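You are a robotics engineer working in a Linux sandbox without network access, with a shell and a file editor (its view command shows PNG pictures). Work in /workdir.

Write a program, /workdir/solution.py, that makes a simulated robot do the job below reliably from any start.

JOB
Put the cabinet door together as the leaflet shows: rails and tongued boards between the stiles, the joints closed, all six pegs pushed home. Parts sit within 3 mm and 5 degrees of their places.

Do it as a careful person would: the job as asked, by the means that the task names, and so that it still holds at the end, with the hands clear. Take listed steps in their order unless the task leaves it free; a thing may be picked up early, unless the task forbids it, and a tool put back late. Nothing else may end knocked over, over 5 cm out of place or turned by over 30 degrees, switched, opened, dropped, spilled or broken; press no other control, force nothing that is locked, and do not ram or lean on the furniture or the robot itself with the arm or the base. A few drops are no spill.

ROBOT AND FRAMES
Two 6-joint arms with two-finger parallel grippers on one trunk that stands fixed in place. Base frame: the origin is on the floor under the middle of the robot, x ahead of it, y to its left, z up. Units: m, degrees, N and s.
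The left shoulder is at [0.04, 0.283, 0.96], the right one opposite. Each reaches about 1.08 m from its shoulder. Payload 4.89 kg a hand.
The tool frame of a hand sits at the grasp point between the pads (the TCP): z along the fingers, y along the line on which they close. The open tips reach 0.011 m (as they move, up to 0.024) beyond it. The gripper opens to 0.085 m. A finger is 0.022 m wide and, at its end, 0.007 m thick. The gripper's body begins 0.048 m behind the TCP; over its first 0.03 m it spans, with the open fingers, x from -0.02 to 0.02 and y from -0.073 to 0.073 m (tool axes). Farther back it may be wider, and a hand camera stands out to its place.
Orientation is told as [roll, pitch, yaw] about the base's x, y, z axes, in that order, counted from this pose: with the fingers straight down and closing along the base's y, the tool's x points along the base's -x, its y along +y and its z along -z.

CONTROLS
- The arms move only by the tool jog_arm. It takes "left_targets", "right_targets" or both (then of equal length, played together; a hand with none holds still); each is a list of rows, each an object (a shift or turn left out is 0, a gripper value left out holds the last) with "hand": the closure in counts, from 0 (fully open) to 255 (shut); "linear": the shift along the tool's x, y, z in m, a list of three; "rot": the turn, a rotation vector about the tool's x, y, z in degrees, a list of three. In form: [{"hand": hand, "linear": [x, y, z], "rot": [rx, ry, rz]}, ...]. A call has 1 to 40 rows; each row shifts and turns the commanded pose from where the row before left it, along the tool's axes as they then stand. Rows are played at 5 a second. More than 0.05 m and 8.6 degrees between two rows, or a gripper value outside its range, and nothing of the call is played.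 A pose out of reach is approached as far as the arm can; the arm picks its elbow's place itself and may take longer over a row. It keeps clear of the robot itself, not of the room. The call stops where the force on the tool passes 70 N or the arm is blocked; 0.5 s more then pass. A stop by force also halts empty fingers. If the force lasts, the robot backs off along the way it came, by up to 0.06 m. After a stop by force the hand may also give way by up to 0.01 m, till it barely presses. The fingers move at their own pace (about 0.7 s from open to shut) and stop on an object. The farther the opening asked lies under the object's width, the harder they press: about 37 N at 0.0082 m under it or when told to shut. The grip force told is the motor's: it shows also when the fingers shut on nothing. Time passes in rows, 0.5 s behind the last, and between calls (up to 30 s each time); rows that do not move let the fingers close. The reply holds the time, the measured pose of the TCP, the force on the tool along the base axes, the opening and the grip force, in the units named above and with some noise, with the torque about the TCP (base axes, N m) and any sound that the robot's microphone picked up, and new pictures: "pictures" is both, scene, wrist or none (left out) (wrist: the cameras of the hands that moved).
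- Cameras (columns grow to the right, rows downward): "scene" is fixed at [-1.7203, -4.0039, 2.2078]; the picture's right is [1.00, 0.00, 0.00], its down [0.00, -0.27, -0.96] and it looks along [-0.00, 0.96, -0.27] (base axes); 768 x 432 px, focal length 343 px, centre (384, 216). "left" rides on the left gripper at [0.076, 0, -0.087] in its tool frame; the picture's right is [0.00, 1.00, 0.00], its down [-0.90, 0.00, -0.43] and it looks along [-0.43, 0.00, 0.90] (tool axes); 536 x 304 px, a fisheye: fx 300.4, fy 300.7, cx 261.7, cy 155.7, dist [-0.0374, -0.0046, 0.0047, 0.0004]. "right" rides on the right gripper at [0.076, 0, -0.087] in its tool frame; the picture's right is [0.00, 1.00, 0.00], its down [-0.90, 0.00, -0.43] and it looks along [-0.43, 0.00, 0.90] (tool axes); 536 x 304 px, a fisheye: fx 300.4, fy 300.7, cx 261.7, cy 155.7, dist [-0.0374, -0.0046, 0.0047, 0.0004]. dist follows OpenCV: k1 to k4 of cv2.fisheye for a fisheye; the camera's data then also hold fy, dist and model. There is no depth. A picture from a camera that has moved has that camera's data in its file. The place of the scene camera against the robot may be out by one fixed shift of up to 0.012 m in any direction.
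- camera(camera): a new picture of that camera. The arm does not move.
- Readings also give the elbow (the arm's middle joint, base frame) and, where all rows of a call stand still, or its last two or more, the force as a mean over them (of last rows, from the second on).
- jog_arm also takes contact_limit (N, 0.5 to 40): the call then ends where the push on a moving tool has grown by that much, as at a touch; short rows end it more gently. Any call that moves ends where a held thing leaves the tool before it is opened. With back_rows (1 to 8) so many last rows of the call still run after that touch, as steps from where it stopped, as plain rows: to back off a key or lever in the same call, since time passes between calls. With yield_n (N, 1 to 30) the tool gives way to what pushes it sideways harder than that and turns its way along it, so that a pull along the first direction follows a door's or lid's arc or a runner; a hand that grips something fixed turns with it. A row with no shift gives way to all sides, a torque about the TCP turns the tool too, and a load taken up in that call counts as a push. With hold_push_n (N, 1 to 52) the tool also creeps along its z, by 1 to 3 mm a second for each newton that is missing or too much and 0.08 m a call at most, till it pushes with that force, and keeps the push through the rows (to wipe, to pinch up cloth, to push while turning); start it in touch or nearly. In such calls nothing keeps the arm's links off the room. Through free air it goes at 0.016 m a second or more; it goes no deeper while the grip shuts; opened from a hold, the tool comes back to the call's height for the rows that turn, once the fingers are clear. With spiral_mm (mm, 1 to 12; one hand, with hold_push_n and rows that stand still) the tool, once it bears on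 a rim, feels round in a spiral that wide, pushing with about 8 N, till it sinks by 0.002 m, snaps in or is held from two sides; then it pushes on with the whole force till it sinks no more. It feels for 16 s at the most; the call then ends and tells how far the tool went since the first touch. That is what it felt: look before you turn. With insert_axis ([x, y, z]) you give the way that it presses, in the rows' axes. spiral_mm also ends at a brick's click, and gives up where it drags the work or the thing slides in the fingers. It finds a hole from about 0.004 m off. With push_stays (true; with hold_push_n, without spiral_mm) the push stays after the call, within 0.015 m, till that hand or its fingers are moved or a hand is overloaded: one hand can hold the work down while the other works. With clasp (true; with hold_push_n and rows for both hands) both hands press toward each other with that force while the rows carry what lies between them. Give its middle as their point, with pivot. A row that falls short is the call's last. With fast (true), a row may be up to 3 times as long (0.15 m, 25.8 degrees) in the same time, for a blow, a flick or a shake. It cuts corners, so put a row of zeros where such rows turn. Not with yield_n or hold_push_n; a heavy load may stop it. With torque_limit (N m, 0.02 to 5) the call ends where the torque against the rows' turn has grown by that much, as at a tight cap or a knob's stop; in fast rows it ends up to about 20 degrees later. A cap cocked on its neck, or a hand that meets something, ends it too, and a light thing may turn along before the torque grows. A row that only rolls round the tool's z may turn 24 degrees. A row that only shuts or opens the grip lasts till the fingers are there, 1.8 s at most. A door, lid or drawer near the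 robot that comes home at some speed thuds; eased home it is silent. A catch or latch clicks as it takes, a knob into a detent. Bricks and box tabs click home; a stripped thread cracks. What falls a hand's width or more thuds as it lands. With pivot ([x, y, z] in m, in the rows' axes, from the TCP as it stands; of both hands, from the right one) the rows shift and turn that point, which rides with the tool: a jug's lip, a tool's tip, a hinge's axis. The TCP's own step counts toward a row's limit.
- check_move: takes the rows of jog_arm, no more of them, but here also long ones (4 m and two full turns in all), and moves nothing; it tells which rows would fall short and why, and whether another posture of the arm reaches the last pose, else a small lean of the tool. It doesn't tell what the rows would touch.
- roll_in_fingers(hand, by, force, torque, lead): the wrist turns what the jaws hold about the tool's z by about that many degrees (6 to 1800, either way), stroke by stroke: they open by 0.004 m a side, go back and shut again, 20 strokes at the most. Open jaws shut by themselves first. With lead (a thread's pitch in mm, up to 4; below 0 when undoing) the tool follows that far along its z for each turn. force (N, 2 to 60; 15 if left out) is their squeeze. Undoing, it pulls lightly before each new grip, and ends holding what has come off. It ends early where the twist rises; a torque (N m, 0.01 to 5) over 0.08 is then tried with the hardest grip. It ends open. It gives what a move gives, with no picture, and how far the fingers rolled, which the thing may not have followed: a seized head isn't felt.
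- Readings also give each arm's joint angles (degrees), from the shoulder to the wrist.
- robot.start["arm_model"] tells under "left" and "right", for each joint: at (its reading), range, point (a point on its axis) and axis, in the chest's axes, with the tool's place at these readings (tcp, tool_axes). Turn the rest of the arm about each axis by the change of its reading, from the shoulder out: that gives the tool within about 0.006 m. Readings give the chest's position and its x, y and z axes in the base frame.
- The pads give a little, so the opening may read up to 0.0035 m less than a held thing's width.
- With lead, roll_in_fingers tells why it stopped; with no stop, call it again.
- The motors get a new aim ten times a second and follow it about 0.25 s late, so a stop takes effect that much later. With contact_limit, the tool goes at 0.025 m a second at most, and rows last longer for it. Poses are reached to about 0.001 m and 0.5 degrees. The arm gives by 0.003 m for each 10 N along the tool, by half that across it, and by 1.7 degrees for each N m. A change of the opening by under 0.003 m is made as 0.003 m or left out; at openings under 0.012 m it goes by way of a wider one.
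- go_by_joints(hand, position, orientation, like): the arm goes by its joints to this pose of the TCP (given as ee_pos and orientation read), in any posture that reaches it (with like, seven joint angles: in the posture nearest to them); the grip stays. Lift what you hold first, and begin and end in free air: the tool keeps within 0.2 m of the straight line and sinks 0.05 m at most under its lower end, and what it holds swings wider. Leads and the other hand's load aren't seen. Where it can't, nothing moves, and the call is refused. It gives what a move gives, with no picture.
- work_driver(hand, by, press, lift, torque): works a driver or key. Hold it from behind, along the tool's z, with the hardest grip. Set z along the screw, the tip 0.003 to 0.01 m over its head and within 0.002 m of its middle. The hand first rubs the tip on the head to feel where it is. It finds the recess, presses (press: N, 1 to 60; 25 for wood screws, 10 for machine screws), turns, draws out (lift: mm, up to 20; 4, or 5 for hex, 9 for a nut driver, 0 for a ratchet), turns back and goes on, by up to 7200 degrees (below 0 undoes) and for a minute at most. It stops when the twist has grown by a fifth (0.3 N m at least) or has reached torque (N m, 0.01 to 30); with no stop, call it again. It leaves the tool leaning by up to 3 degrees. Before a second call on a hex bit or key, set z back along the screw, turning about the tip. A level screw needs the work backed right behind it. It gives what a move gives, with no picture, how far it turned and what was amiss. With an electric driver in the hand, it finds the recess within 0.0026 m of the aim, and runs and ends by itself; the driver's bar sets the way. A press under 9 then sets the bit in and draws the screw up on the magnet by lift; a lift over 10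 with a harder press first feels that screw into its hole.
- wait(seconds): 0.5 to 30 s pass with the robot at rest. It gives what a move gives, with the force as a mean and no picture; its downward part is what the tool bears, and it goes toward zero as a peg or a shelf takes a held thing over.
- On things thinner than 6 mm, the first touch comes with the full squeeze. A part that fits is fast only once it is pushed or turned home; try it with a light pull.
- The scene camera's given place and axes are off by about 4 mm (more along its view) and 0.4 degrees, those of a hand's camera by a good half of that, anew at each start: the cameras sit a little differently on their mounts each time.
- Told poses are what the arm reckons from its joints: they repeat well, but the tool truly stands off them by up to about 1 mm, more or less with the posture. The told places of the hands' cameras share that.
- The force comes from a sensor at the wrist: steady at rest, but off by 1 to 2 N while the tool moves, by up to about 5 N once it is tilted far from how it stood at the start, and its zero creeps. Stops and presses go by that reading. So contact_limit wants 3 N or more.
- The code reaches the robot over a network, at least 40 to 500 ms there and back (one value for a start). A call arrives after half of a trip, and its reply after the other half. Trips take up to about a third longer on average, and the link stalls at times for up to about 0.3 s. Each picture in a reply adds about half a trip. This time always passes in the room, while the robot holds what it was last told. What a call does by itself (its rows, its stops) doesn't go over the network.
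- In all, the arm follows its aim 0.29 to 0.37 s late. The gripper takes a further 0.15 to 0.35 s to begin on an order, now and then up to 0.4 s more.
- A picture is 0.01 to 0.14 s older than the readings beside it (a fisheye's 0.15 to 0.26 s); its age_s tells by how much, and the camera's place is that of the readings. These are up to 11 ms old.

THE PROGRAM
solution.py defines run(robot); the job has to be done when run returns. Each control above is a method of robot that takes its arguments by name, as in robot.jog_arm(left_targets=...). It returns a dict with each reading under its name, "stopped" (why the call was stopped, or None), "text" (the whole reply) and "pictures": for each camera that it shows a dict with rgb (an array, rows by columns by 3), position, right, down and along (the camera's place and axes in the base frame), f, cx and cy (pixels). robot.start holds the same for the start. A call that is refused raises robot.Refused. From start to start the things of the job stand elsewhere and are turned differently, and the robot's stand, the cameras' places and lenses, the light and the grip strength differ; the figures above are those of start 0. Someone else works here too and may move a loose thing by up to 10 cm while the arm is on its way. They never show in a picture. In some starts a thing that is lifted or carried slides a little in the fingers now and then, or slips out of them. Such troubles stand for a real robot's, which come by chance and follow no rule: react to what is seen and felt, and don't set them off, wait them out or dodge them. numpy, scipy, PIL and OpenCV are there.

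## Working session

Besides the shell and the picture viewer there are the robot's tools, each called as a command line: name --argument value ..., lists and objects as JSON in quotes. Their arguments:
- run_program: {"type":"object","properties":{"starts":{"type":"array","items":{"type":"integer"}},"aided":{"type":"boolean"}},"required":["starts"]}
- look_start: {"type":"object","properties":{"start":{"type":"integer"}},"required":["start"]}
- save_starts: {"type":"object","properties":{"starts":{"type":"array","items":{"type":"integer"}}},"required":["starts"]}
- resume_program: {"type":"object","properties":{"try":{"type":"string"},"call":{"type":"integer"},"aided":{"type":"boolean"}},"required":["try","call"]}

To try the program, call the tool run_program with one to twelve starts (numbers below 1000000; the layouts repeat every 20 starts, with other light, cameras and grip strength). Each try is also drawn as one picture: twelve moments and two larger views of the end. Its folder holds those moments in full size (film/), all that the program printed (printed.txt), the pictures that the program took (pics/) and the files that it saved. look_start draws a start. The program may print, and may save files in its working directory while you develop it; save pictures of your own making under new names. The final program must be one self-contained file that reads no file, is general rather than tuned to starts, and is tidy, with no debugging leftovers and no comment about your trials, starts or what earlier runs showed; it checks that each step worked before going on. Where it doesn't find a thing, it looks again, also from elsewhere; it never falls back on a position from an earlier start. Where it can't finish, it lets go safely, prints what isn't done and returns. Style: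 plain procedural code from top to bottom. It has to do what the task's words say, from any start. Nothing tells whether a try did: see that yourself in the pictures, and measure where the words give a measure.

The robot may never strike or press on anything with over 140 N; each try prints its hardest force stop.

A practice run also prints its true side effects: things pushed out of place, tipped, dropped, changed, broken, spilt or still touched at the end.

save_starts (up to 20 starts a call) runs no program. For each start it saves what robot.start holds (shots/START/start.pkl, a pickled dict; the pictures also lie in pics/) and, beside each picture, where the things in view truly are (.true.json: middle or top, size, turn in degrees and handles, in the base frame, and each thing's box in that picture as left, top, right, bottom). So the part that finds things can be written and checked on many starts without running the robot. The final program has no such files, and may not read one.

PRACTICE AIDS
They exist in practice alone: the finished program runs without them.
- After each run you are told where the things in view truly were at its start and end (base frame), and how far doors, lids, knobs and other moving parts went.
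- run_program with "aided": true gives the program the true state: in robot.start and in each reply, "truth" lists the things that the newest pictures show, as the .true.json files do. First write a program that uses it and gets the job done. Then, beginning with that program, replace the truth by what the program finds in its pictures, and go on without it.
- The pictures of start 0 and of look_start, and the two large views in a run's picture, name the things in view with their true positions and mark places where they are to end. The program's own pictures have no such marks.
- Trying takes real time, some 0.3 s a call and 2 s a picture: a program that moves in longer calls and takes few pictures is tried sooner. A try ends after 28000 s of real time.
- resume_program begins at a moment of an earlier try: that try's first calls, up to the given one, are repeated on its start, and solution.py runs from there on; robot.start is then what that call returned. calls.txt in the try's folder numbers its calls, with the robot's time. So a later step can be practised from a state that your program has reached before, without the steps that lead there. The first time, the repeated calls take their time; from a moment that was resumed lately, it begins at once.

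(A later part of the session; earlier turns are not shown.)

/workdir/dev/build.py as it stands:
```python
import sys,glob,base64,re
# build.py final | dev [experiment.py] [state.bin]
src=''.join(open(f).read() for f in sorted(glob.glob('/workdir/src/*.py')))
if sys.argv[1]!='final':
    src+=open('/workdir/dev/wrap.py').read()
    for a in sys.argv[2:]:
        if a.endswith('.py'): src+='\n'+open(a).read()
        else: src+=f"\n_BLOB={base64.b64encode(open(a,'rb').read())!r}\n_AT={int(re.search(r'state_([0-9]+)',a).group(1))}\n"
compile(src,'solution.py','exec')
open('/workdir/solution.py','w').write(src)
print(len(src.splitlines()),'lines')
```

```bash
cd /workdir; wc -l src/*.py dev/*.py build.py; cat src/00_head.py src/10_arm.py
```

```text
  197 src/00_head.py
  170 src/10_arm.py
  209 src/20_vision.py
   79 src/30_route.py
  193 src/40_find.py
  255 src/50_handle.py
  188 src/60_fit.py
   19 src/90_run.py
   39 dev/base0.py
   11 dev/build.py
   18 dev/cam0.py
    7 dev/e1.py
   12 dev/e_survey.py
   24 dev/kin.py
   16 dev/lg.py
   28 dev/lib.py
   15 dev/mont.py
   21 dev/mosaic0.py
   48 dev/plan_test.py
   22 dev/survey.py
   18 dev/t1.py
   99 dev/wrap.py
 1688 total
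"""Assembles the cabinet door: stile, three rails, four boards, knobbed stile, six pegs.

The hand cameras find the parts by fitting their known outlines to the pictures. The door
is built flat at the bench's near edge: one hand backs it up while the other presses.

A part's pose is (x, y, yaw) on the bench. Its own x runs along its length, and the groove
of a stile faces its own +y. A pose of a tool is a 4 x 4 frame. Units: m, radians and N.
"""
import functools
import itertools
from dataclasses import dataclass
from types import SimpleNamespace

import cv2
import numpy as np
from scipy.ndimage import gaussian_filter1d, map_coordinates
from scipy.spatial.transform import Rotation

UP = np.array([0.0, 0.0, 1.0])
DEGREE = np.pi / 180
HANDS = ("left", "right")
SIDE = {"left": 1, "right": -1}
OTHER = {"left": "right", "right": "left"}

# Length, width and height of the parts, and their details.
SIZE = {
    "plain stile": (0.352, 0.044, 0.022),
    "knobbed stile": (0.352, 0.044, 0.022),
    "peg block": (0.228, 0.048, 0.020),
    "rail": (0.180, 0.044, 0.022),
    "board": (0.136, 0.051, 0.0155),
}
COUNT = {"plain stile": 1, "knobbed stile": 1, "peg block": 1, "rail": 3, "board": 4}
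JOINTS = (-0.148, 0.0, 0.148)
HOLE_Y, HOLE_RADIUS = 0.006, 0.0053
KNOB = (0.074, -0.003, 0.045)
SHOULDER, TENON_HOLE, TENON_WIDTH, TENON_TOP = 0.060, 0.076, 0.030, 0.0155
SLOTS = (-0.095, -0.057, -0.019, 0.019, 0.057, 0.095)
PEG_LENGTH, PEG_WIDTH, PEG_TOP_IN_BLOCK = 0.036, 0.010, 0.046

# What the program knows at the moment; filled in by run().
S = SimpleNamespace()


class Trouble(Exception):
    """A step did not work out."""


@dataclass(eq=False)
class Part:
    """A loose part, or the plain stile with all that has been joined to it."""
    kind: str
    pose: np.ndarray
    boxes: list
    points: np.ndarray
    normals: np.ndarray
    lost: bool = False


# ---------------------------------------------------------------- geometry

def wrap(angle, period=2 * np.pi):
    return (angle + period / 2) % period - period / 2


def heading(angle):
    return np.stack([np.cos(angle), np.sin(angle), 0 * angle], -1)


def bearing(vector):
    return np.arctan2(vector[..., 1], vector[..., 0])


def turn(angle):
    c, s = np.cos(angle), np.sin(angle)
    return np.array([[c, -s, 0], [s, c, 0], [0, 0, 1.0]])


def to_world(pose, points):
    """Points of a part, with heights above the bench, in the base frame."""
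    return np.asarray(points, float) @ turn(pose[2]).T + [pose[0], pose[1], S.bench]


def to_local(pose, points):
    return (np.asarray(points, float) - [pose[0], pose[1], S.bench]) @ turn(pose[2])


def compose(pose, offset):
    x, y, _ = to_world(pose, [offset[0], offset[1], 0])
    return np.array([x, y, pose[2] + offset[2]])


def relative(pose, other):
    x, y, _ = to_local(pose, [other[0], other[1], 0])
    return np.array([x, y, wrap(other[2] - pose[2])])


def centre_of(part):
    return to_world(part.pose, [0, 0, 0])


def box_corners(box):
    return np.array(list(itertools.product(*zip(*box))))


def box_points(box, spacing):
    ticks = [np.linspace(low, high, int(np.ceil((high - low) / spacing)) + 1) for low, high in zip(*box)]
    return np.stack(np.meshgrid(*ticks), -1).reshape(-1, 3)


def corners_of(part):
    return to_world(part.pose, np.concatenate([box_corners(box) for box in part.boxes]))


def covered(parts, points):
    """Which points lie, seen from above, on one of these parts."""
    inside = np.zeros(np.shape(points)[:-1], bool)
    for part in parts:
        local = to_local(part.pose, points)[..., :2]
        for low, high in part.boxes:
            inside |= ((local > low[:2]) & (local < high[:2])).all(-1)
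    return inside


# ---------------------------------------------------------------- parts

def post(x, y, radius, height):
    return (x - radius, y - radius, 0), (x + radius, y + radius, height)


def boxes_of(kind):
    """The solid of a part as boxes (low corner, high corner) in its own frame."""
    length, width, height = SIZE[kind]
    if kind == "rail":
        return [((-SHOULDER, -width / 2, 0), (SHOULDER, width / 2, height)),
                ((-length / 2, -TENON_WIDTH / 2, 0), (length / 2, TENON_WIDTH / 2, TENON_TOP))]
    boxes = [((-length / 2, -width / 2, 0), (length / 2, width / 2, height))]
    if kind == "knobbed stile":
        boxes.append(post(KNOB[0], KNOB[1], 0.014, 0.048))
    if kind == "peg block":
        boxes += [post(x, 0, 0.006, PEG_TOP_IN_BLOCK) for x in SLOTS]
    return boxes


def holes_of(kind):
    if kind.endswith("stile"):
        return np.array([(x, HOLE_Y, SIZE[kind][2]) for x in JOINTS])
    if kind == "rail":
        return np.array([(x, 0, TENON_TOP) for x in (-TENON_HOLE, TENON_HOLE)])
    return np.zeros((0, 3))


def outline_of(kind):
    """Points on the top edges of a part, and at each the direction from light to dark."""
    length, width, height = SIZE[kind]
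    x, y, t = length / 2, width / 2, TENON_WIDTH / 2
    if kind == "rail":
        lines = [((SHOULDER, y), (-SHOULDER, y), height), ((x, -t), (x, t), TENON_TOP),
                 ((x, t), (SHOULDER, t), TENON_TOP), ((SHOULDER, -t), (x, -t), TENON_TOP),
                 ((SHOULDER, t), (SHOULDER, y), height), ((SHOULDER, -y), (SHOULDER, -t), height)]
    else:
        lines = [((x, y), (-x, y), height), ((x, -y), (x, y), height)]
    points, normals = [], []
    for (a, b, z), sign in itertools.product(lines, (1, -1)):
        a, b = sign * np.array(a), sign * np.array(b)
        span = np.linalg.norm(b - a)
        along = (b - a) / span
        for s in np.linspace(0.0025, span - 0.0025, max(2, int(span / (0.004 if span > 0.06 else 0.002)))):
            points.append([*(a + along * s), z])
            normals.append([along[1], -along[0], 0])
    for hole, angle in itertools.product(holes_of(kind), np.arange(16) * np.pi / 8):
        points.append(hole + HOLE_RADIUS * heading(angle))
        normals.append(-heading(angle))
    return np.array(points), np.array(normals)


def new_part(kind, pose):
    return Part(kind, np.array(pose, float), boxes_of(kind), *outline_of(kind))


def parts_of(kind):
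    return [part for part in S.parts if part.kind == kind]


def parts_but(*others):
    return [part for part in S.parts if part not in others]


def known_parts(without=None):
    return [part for part in S.parts if not part.lost and part is not without]


def touches(parts, points, normals):
    """Which points of an outline lie on or right beside one of these parts."""
    return covered(parts, points) | covered(parts, points + 0.0045 * normals)


# ---------------------------------------------------------------- arms

FINGERS_DOWN = np.diag([-1.0, 1.0, -1.0])
ARM_BASE = {hand: np.array([0.06, 0.42 * SIDE[hand], 0.96]) for hand in HANDS}
CAMERA = np.array([0.076, 0, -0.087])
OPEN, SHUT = 0.0853, 0.0
OPENINGS = (0, 0.0089, 0.0111, 0.0181, 0.032, 0.045, 0.0522, 0.0583, 0.0684, 0.0724, 0.0853)
CLOSURES = (255, 230, 220, 200, 160, 120, 100, 80, 50, 40, 0)
FINGER_HALF = 0.011
LANDING_ERROR = np.diag([0.0003] * 3 + [0.15 * DEGREE] * 3) ** 2


def finger_reach(width):
    """How far the finger tips stand beyond the TCP at an opening."""
    return np.interp(width, [0.018, 0.032, 0.044, 0.052, 0.068, 0.085], [0.024, 0.0233, 0.0219, 0.0206, 0.0168, 0.011])


def finger_boxes(width):
    """The fingers and their links as boxes in the tool frame."""
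    tip, half, boxes = finger_reach(width), width / 2, []
    for low, high in (((-FINGER_HALF, half, tip - 0.015), (FINGER_HALF, half + 0.008, tip)),
                      ((-FINGER_HALF, half, tip - 0.038), (FINGER_HALF, half + 0.015, tip - 0.015)),
                      ((-0.018, half - 0.006, tip - 0.06), (0.018, half + 0.031, tip - 0.038)),
                      ((-0.02, max(half - 0.025, 0), -0.078), (0.02, half + 0.032, tip - 0.052))):
        boxes += [(low, high), ((low[0], -high[1], low[2]), (high[0], -low[1], high[2]))]
    return boxes


@functools.lru_cache
def hand_points(width):
    """Points all over the fingers, the gripper's body and the camera."""
    body = [((-0.045, -0.065, -0.24), (0.045, 0.065, -0.078)), ((0.04, -0.025, -0.125), (0.098, 0.025, -0.074))]
    return np.concatenate([box_points(box, 0.012) for box in finger_boxes(width)] + [box_points(box, 0.024) for box in body])


def make_frame(position, axes):
    frame = np.eye(4)
    frame[:3, :3], frame[:3, 3] = axes, position
    return frame


def part_frame(pose):
    return make_frame([pose[0], pose[1], S.bench], turn(pose[2]))


def tool_frame(position, yaw, ahead=0.0, aside=0.0):
    """A pose of the tool whose fingers lean away from its camera (ahead) and to its left (aside)."""
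    return make_frame(position, turn(yaw) @ Rotation.from_rotvec([aside, -ahead, 0]).as_matrix() @ FINGERS_DOWN)


def leaning_frame(yaw, lean, toward):
    """A pose of the tool at the origin whose fingers lean toward a bearing."""
    return tool_frame(np.zeros(3), yaw, lean * np.cos(toward - yaw), lean * np.sin(toward - yaw))


def shifted(frames, shift):
    frames = np.array(frames)
    frames[..., :3, 3] += shift
    return frames


def transform(frames, points):
    return points @ np.swapaxes(frames[..., :3, :3], -1, -2) + frames[..., None, :3, 3]


def posture(hand, frames):
    """The arm's bearing, its stretch, the height of its first wrist joint and the roll of its last."""
    wrist = frames[..., :3, 3] - 0.242 * frames[..., :3, 2] - ARM_BASE[hand]
    swing = bearing(wrist) + SIDE[hand] * np.arcsin(0.134 / np.maximum(np.linalg.norm(wrist[..., :2], axis=-1), 0.134))
    link = np.cross(frames[..., :3, 2], heading(swing + np.pi / 2))
    link /= np.linalg.norm(link, axis=-1, keepdims=True)
    wrist = wrist - 0.1 * link
    stretch = np.hypot(np.sum(wrist * heading(swing), -1), wrist[..., 2])
    roll = np.arctan2(np.sum(link * frames[..., :3, 1], -1), -np.sum(link * frames[..., :3, 0], -1))
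    return swing, stretch, wrist[..., 2] + ARM_BASE[hand][2], roll


def slack(hand, frames):
    """How far the arm stays from its limits at these poses; below 0 is out of reach."""
    _, stretch, height, roll = posture(hand, frames)
    return np.min([0.808 - stretch, stretch - 0.22, height - S.bench - 0.115, 0.2 * (165 * DEGREE - np.abs(roll))], axis=0)


def tool_numbers(hand, frame):
    """Position, yaw and leans as tool_frame takes them, with the yaw counted as the wrist turns."""
    x, y, z = frame[:3, 2]
    level = np.hypot(x, y) + 1e-12
    lean = np.array([x, y, 0]) / level * np.arctan2(level, -z)
    yaw = bearing(-Rotation.from_rotvec(np.cross(lean, -UP)).apply(frame[:3, 0]))
    swing, _, _, roll = posture(hand, frame)
    return np.array([*frame[:3, 3], swing - roll + wrap(yaw - swing + roll), *(lean @ turn(yaw))[:2]])


def line(hand, start, end, step=0.04):
    """Poses in even steps from after start up to end."""
    a, b = tool_numbers(hand, start), tool_numbers(hand, end)
    count = max(np.linalg.norm((b - a)[:3]) / step, np.linalg.norm((b - a)[3:]) / (7 * DEGREE), 1)
    return [tool_frame(numbers[:3], *numbers[3:]) for numbers in np.linspace(a, b, int(np.ceil(count)) + 1)[1:]]


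def tool_pose(hand):
    axes = Rotation.from_euler("xyz", S.reading[hand + "_orientation"], degrees=True).as_matrix() @ FINGERS_DOWN
    return make_frame(S.reading[hand + "_ee_pos"], axes)


def tool_force(hand):
    return np.array(S.reading[hand + "_contact_force"])


def opening(hand):
    return S.reading[hand + "_gripper_width"]


def miss(hand):
    """How far the tool stands from its aim: a shift and a turn."""
    aim, pose = S.aim[hand], tool_pose(hand)
    return np.concatenate([pose[:3, 3] - aim[:3, 3], Rotation.from_matrix(pose[:3, :3] @ aim[:3, :3].T).as_rotvec()])


def reset_aim(hand):
    S.aim[hand] = tool_pose(hand)
    S.doubt[hand] = 20 * LANDING_ERROR, S.aim[hand][:3, 3]


def refine_aim(hand):
    """Rows count from the commanded pose. Averaging the landings in free air tells where that really is."""
    (doubt, place), aim = S.doubt[hand], S.aim[hand]
    lever = np.eye(6)
    lever[:3, 3:] = np.cross(aim[:3, 3] - place, np.eye(3))
    doubt = lever @ doubt @ lever.T + 0.02 * LANDING_ERROR
    gain = doubt @ np.linalg.inv(doubt + LANDING_ERROR)
    change = gain @ miss(hand)
    S.aim[hand] = make_frame(aim[:3, 3] + change[:3], Rotation.from_rotvec(change[3:]).as_matrix() @ aim[:3, :3])
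    S.doubt[hand] = doubt - gain @ doubt, aim[:3, 3]


def move(hand, frames, width=None, **options):
    """Plays the poses as rows, and tells whether the tool got to the last one without a stop."""
    closure = {} if width is None else {"hand": int(round(np.interp(width, OPENINGS, CLOSURES)))}
    for first in range(0, len(frames), 40):
        rows, aim = [], S.aim[hand]
        for frame in frames[first:first + 40]:
            step, aim = np.linalg.inv(aim) @ frame, frame
            rot = Rotation.from_matrix(step[:3, :3]).as_rotvec(degrees=True)
            rows.append({"linear": step[:3, 3].round(7).tolist(), "rot": rot.round(5).tolist(), **closure})
        S.reading = S.robot.jog_arm(**{hand + "_targets": rows}, **options)
        S.aim[hand] = aim
        give, off = np.linalg.norm(tool_force(hand)), miss(hand)
        short = np.linalg.norm(off[:3]) > 0.004 + 0.0004 * give or np.linalg.norm(off[3:]) > (2.5 + 0.15 * give) * DEGREE
        if S.reading["stopped"] or short:
            reset_aim(hand)
            return False
    return True


def go(hand, target, step=0.04, width=None, **options):
    """A straight move."""
    return move(hand, line(hand, S.aim[hand], target, step), width, **options)


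def set_fingers(hand, width):
    move(hand, [S.aim[hand]], width)


def touch_down(hand, frame):
    """Lowers the tool gently on to what it should meet near this pose, and tells whether it met it."""
    return not move(hand, line(hand, S.aim[hand], shifted(frame, 0.008 * UP), 0.005)
                    + line(hand, shifted(frame, 0.008 * UP), shifted(frame, -0.009 * UP), 0.0012), contact_limit=4)

wc: build.py: No such file or directory
```

```bash
cd /workdir; cat src/20_vision.py src/30_route.py
```

```text
# ---------------------------------------------------------------- pictures

def make_view(picture, hand, frame, width):
    """A hand camera's picture with all that the fitting needs."""
    rgb = picture["rgb"].astype(np.float32)
    u, _, v = np.linalg.svd([picture["right"], picture["down"], picture["along"]])
    view = SimpleNamespace(hand=hand, rgb=rgb, light=cv2.GaussianBlur(0.6 * rgb[..., 0] + 0.4 * rgb[..., 1], (0, 0), 0.6),
                           told_position=np.array(picture["position"]), told_axes=u @ v, dist=picture["dist"],
                           focal=np.array([picture["f"], picture["fy"]]), centre=np.array([picture["cx"], picture["cy"]]))
    correct_view(view)
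    hidden = np.zeros(rgb.shape[:2], np.uint8)
    for box in finger_boxes(width):
        pixels = project(view, transform(frame, box_corners(box)))
        cv2.fillConvexPoly(hidden, cv2.convexHull(np.round(pixels).astype(np.int32)), 1)
    view.clear = 1 - cv2.dilate(hidden, np.ones((13, 13), np.uint8))
    view.clear[:2] = view.clear[-2:] = view.clear[:, :2] = view.clear[:, -2:] = 0
    return view


def correct_view(view):
    """Applies the measured error of the camera's mount: a shift and a turn in its own axes."""
    mount = S.mount[view.hand]
    view.position = view.told_position + mount[:3] @ view.told_axes
    view.axes = Rotation.from_rotvec(mount[3:]).as_matrix().T @ view.told_axes


def project(view, points):
    local = (points - view.position) @ view.axes.T
    radius = np.hypot(local[..., 0], local[..., 1]) + 1e-12
    angle = np.minimum(np.arctan2(radius, local[..., 2]), 1.5)
    k, square = view.dist, angle ** 2
    bent = angle * (1 + square * (k[0] + square * (k[1] + square * (k[2] + square * k[3]))))
    return local[..., :2] * (bent / radius)[..., None] * view.focal + view.centre


def sample(image, pixels, order=1):
    return map_coordinates(image, [pixels[..., 1], pixels[..., 0]], order=order, mode="nearest")


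def in_sight(view, points, parts=()):
    """Which points are in the picture and hidden neither by the fingers nor by these parts."""
    seen = sample(view.clear, project(view, points), 0) > 0
    for part in parts:
        start = to_local(part.pose, points)
        ray = to_local(part.pose, view.position) - start
        ray[np.abs(ray) < 1e-9] = 1e-9
        for low, high in part.boxes:
            a, b = (np.array(low) - start) / ray, (np.array(high) - start) / ray
            enter, leave = np.minimum(a, b).max(-1), np.maximum(a, b).min(-1)
            seen &= (leave < np.maximum(enter, 0.004)) | (enter > 1)
    return seen


def visible_outline(view, part, others):
    """The points and normals of a part's outline at which a view should show an edge."""
    points, normals = to_world(part.pose, part.points), part.normals @ turn(part.pose[2]).T
    keep = in_sight(view, points) & (view.position[2] - S.bench > 0.35 * np.linalg.norm(points - view.position, axis=1))
    points, normals = points[keep], normals[keep]
    near = [p for p in others if p is not part and np.linalg.norm(p.pose[:2] - part.pose[:2]) < 0.4]
    keep = ~touches(near, points, normals)
    for out in (-0.003, 0, 0.003):
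        keep &= in_sight(view, points + out * normals + 0.0003 * UP, near + [part])
    return points[keep], normals[keep]


def find_edges(view, points, normals, reach):
    """Looks for edges within reach of these outline points.

    Gives how far each edge is off (pixels), how that changes as the point moves,
    and whether an edge was found at all.
    """
    pixels = project(view, points)
    slopes = np.stack([(project(view, points + 1e-5 * axis) - pixels) / 1e-5 for axis in np.eye(3)], -1)
    along = np.einsum("nij,nj->ni", slopes, np.cross(UP, normals))
    across = along[:, ::-1] * [1, -1] / np.linalg.norm(along, axis=1, keepdims=True)
    scale = np.einsum("ni,nij,nj->n", across, slopes, normals)
    across *= np.sign(scale)[:, None]
    limit = np.clip(np.abs(scale) * reach, 1.5, 14)
    steps = np.arange(-34, 35) * 0.5
    profiles = sample(view.light, pixels[:, None] + steps[:, None] * across[:, None])
    falls = -gaussian_filter1d(profiles, 1.2, axis=1, order=1) * 2
    peaks = (falls >= np.roll(falls, 1, 1)) & (falls > np.roll(falls, -1, 1)) & (np.abs(steps) <= limit[:, None])
    best = np.argmax(falls * peaks * (1 - 0.5 * (steps / limit[:, None]) ** 2), axis=1).clip(1, len(steps) - 2)
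    rows = np.arange(len(points))
    before, peak, after = (falls[rows, best + i] for i in (-1, 0, 1))
    offsets = steps[best] + 0.25 * (before - after) / np.minimum(before - 2 * peak + after, -1e-6)
    found = peaks[rows, best] & (peak > 0.045 * profiles[rows, best] + 1)
    return offsets, np.einsum("ni,nij->nj", across, slopes), found


def fit(views, parts, others=(), calibrate=False, reaches=(0.007, 0.004, 0.002, 0.002)):
    """Moves the parts' poses onto the edges in the pictures.

    With calibrate, the errors of the camera mounts are fitted as well.
    """
    size = 3 * len(parts) + 12
    for reach in reaches:
        blocks = []
        for view, (i, part) in itertools.product(views, enumerate(parts)):
            points, normals = visible_outline(view, part, [*parts, *others])
            offsets, slopes, found = find_edges(view, points, normals, reach)
            points, offsets, slopes = points[found], offsets[found], slopes[found]
            rows = np.zeros((len(points), size))
            rows[:, 3 * i:3 * i + 2] = slopes[:, :2]
            rows[:, 3 * i + 2] = np.cross(points - centre_of(part), slopes)[:, 2]
            if calibrate:
                k = size - 12 + 6 * HANDS.index(view.hand)
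                rows[:, k:k + 3] = -slopes @ view.axes.T
                rows[:, k + 3:k + 6] = -np.cross(points - view.position, slopes) @ view.axes.T
            blocks.append((rows, offsets))
        rows, offsets = (np.concatenate(block) for block in zip(*blocks))
        stiffness = np.concatenate([np.tile([1e5, 1e5, 1e3], len(parts)), np.full(12, 1e6)])
        pull = np.zeros(size)
        if calibrate:
            pull[-12:] = -np.concatenate([S.mount[hand] for hand in HANDS])
        step = np.zeros(size)
        for spread in np.geomspace(reach * 700, 0.4, 5):
            weighted = rows.T / (1 + ((offsets - rows @ step) / spread) ** 2)
            step = np.linalg.solve(weighted @ rows + np.diag(stiffness), weighted @ offsets + stiffness * pull)
        for i, part in enumerate(parts):
            part.pose = part.pose + step[3 * i:3 * i + 3]
        if calibrate:
            for hand, change in zip(HANDS, step[-12:].reshape(2, 6)):
                S.mount[hand] = S.mount[hand] + change
            for view in views:
                correct_view(view)


def match(views, part, others):
    """How well the pictures bear out a part's pose, along and across it (0 to 1), and how much of it they show."""
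    hits, totals, most = np.zeros(2), np.zeros(2), 0
    for view in views:
        points, normals = visible_outline(view, part, others)
        offsets, slopes, found = find_edges(view, points, normals, 0.002)
        near = np.abs(offsets) < np.maximum(1.0, 0.001 * np.abs(np.sum(slopes * normals, 1)))
        way = np.abs(normals @ turn(part.pose[2]))[:, :2] > 0.7
        hits, totals, most = hits + way[found & near].sum(0), totals + way.sum(0), max(most, len(points))
    if totals.min() < 8:
        return 0.0, 0.0
    return (hits / totals).min(), most / len(part.points)


def shade(views, part, spots):
    """How bright spots on a part are against its top, or NaN where no view shows them."""
    points = to_world(part.pose, np.reshape(spots, (-1, 3)))
    top = to_world(part.pose, part.points - 0.004 * part.normals)
    shades = np.full(len(points), np.nan)
    for view in sorted(views, key=lambda v: -np.linalg.norm(v.position[:2] - part.pose[:2])):
        shown = top[in_sight(view, top)]
        if len(shown) > 20:
            light = sample(view.light, project(view, points)) / np.median(sample(view.light, project(view, shown)))
            shades = np.where(in_sight(view, points), light, shades)
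    return shades


def plane_grid(centre, half, step, height):
    ticks = np.arange(-half, half, step)
    return np.stack(np.broadcast_arrays(centre[0] + ticks[None], centre[1] + ticks[:, None], S.bench + height), -1)


def rectified(view, image, grid):
    """A picture laid onto a level grid, and how much each cell counts."""
    u, v = np.moveaxis(project(view, grid).astype(np.float32), -1, 0)
    clear = cv2.remap(view.clear, u, v, cv2.INTER_NEAREST)
    distance = np.linalg.norm(grid - view.position, axis=-1)
    weight = cv2.erode(clear, np.ones((5, 5), np.uint8)) * ((view.position[2] - grid[..., 2]) / distance ** 2) ** 4
    return cv2.remap(image, u, v, cv2.INTER_LINEAR, borderMode=cv2.BORDER_REPLICATE), weight.astype(np.float32)


def mosaic(views, grid):
    """The logarithm of the colours on a level grid, or NaN where no view shows it."""
    colours, total = np.zeros(grid.shape), np.zeros(grid.shape[:2])
    for view in views:
        image, weight = rectified(view, np.log(view.rgb + 10), grid)
        colours, total = colours + image * weight[..., None] ** 2, total + weight ** 2
    return colours / np.where(total > 0, total, np.nan)[..., None]


def likely_poses(views, part, centre, radius, count):
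    """The poses around a place at which the outline of a part best matches the pictures."""
    step, size = 0.0025, np.linalg.norm(part.points[:, :2], axis=1).max()
    grid = plane_grid(centre, radius + size, step, SIZE[part.kind][2] - 0.002)
    slopes, total = np.zeros((2, *grid.shape[:2]), np.float32), np.zeros(grid.shape[:2], np.float32)
    for view in views:
        image, weight = rectified(view, np.log(view.light + 10), grid)
        slope = np.array(np.gradient(cv2.GaussianBlur(image, (0, 0), 0.8))[::-1])
        slopes += weight * slope / np.sqrt((slope ** 2).sum(0) + 0.06 ** 2)
        total += weight
    slopes = [cv2.GaussianBlur(slope / (total + 1e-9), (0, 0), 0.7) for slope in slopes]
    half, lopsided = int(size / step) + 4, abs(part.points[:, 1].mean()) > 0.005
    score, best_yaw = np.full(total.shape, -1, np.float32), np.zeros(total.shape)
    for yaw in np.arange(0, np.pi * (1 + lopsided), 0.006 / size):
        cells = np.round(part.points @ turn(yaw).T / step).astype(int) + half
        likeness = 0
        for axis, slope in enumerate(slopes):
            kernel = np.zeros((2 * half + 1, 2 * half + 1), np.float32)
            np.add.at(kernel, (cells[:, 1], cells[:, 0]), -(part.normals @ turn(yaw).T)[:, axis] / len(cells))
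            likeness = likeness + cv2.filter2D(slope, -1, kernel, borderType=cv2.BORDER_CONSTANT)
        best_yaw[likeness > score] = yaw
        score = np.maximum(score, likeness)
    score[(np.linalg.norm(grid[..., :2] - centre[:2], axis=-1) > radius) | covered(known_parts(part), grid)] = -1
    poses = []
    while len(poses) < count and score.max() > 0.15:
        cell = np.unravel_index(score.argmax(), score.shape)
        poses.append(np.array([*grid[cell][:2], best_yaw[cell]]))
        score[np.linalg.norm(grid[..., :2] - grid[cell][:2], axis=-1) < 0.02] = -1
    return poses


# ---------------------------------------------------------------- ways through the air

MAP_CORNER, MAP_SHAPE, TALL = np.array([-0.6, -1.4]), (2200, 2800), 255


def map_cells(points):
    """The cells, a millimetre wide, of the maps of the room."""
    cells = np.clip((points[..., :2] - MAP_CORNER) * 1000, 0, np.array(MAP_SHAPE) - 1).astype(np.int32)
    return cells[..., 0], cells[..., 1]


def paint(room, points, value):
    x, y = map_cells(points)
    cv2.fillConvexPoly(room, cv2.convexHull(np.stack([y, x], -1)), value)


def grown(box, along, across):
    return tuple(np.add(corner, [sign * along, sign * across, 0]) for corner, sign in zip(box, (-1, 1)))


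def height_map(parts):
    """How high (mm) these parts, and the things that don't belong to the job, stand on the bench."""
    heights = S.obstacles.copy()
    boxes = [(box, part.pose) for part in parts for box in part.boxes]
    for box, pose in sorted(boxes, key=lambda entry: entry[0][1][2]):
        paint(heights, to_world(pose, box_corners(grown(box, 0.001, 0.001))), round(box[1][2] * 1000))
    return heights


def clearance(frames, points, heights):
    """How far the lowest of these points of the tool stays above the things on the bench."""
    world = transform(frames, points)
    return (world[..., 2] - S.bench - heights[map_cells(world)] / 1000).min(-1)


def route(hand, start, end, points, heights, gap=0.025):
    """Poses that lead up, across with a gap over all things, and down; None if there is no such way.

    Where the straight way is barred, the tool makes its turn nearer to its arm.
    """
    middle = (start[:3, 3] + end[:3, 3]) / 2
    inward = [S.hub - middle] + [(home(hand)[:3, 3] - middle) * share for share in (0.3, 0.6)]
    detours = [[make_frame(middle + way * [1, 1, 0], frame[:3, :3]) for frame in (start, end)] for way in inward]
    for detour in [[]] + detours:
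        corners = [start, *detour, end]
        across = np.array([start] + [f for a, b in zip(corners, corners[1:]) for f in line(hand, a, b, 0.015)])
        level = (across[:, 2, 3] - clearance(across, points, heights)).max() + gap
        corners = [start] + [shifted(frame, max(level - frame[2, 3], 0) * UP) for frame in corners] + [end]
        frames = []
        for a, b in zip(corners, corners[1:]):
            if not np.allclose(a, b):
                frames += line(hand, a, b) + [b]
        frames.append(end)
        if level < S.bench + 0.2 and slack(hand, np.array(frames)).min() > min(slack(hand, start), 0) - 0.004:
            return frames
    return None


def home(hand):
    """Where a hand waits, out of the other's way."""
    x, y, _ = ARM_BASE[hand] + turn(S.ahead) @ [0.42, -0.05 * SIDE[hand], 0]
    return tool_frame([x, y, S.bench + 0.26], S.ahead)


def travel(hand, target, width=OPEN, alone=True):
    """Takes an empty hand through the air; first the other one goes home, unless both work together."""
    if alone:
        park(OTHER[hand])
    frames = route(hand, S.aim[hand], target, hand_points(OPEN), height_map(S.parts))
    if frames is None or not move(hand, frames + [target], width):
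        raise Trouble(f"the {hand} hand did not get through")
    refine_aim(hand)


def park(hand):
    if np.linalg.norm((S.aim[hand] - home(hand))[:3, 3]) > 0.03:
        travel(hand, home(hand), alone=False)
```

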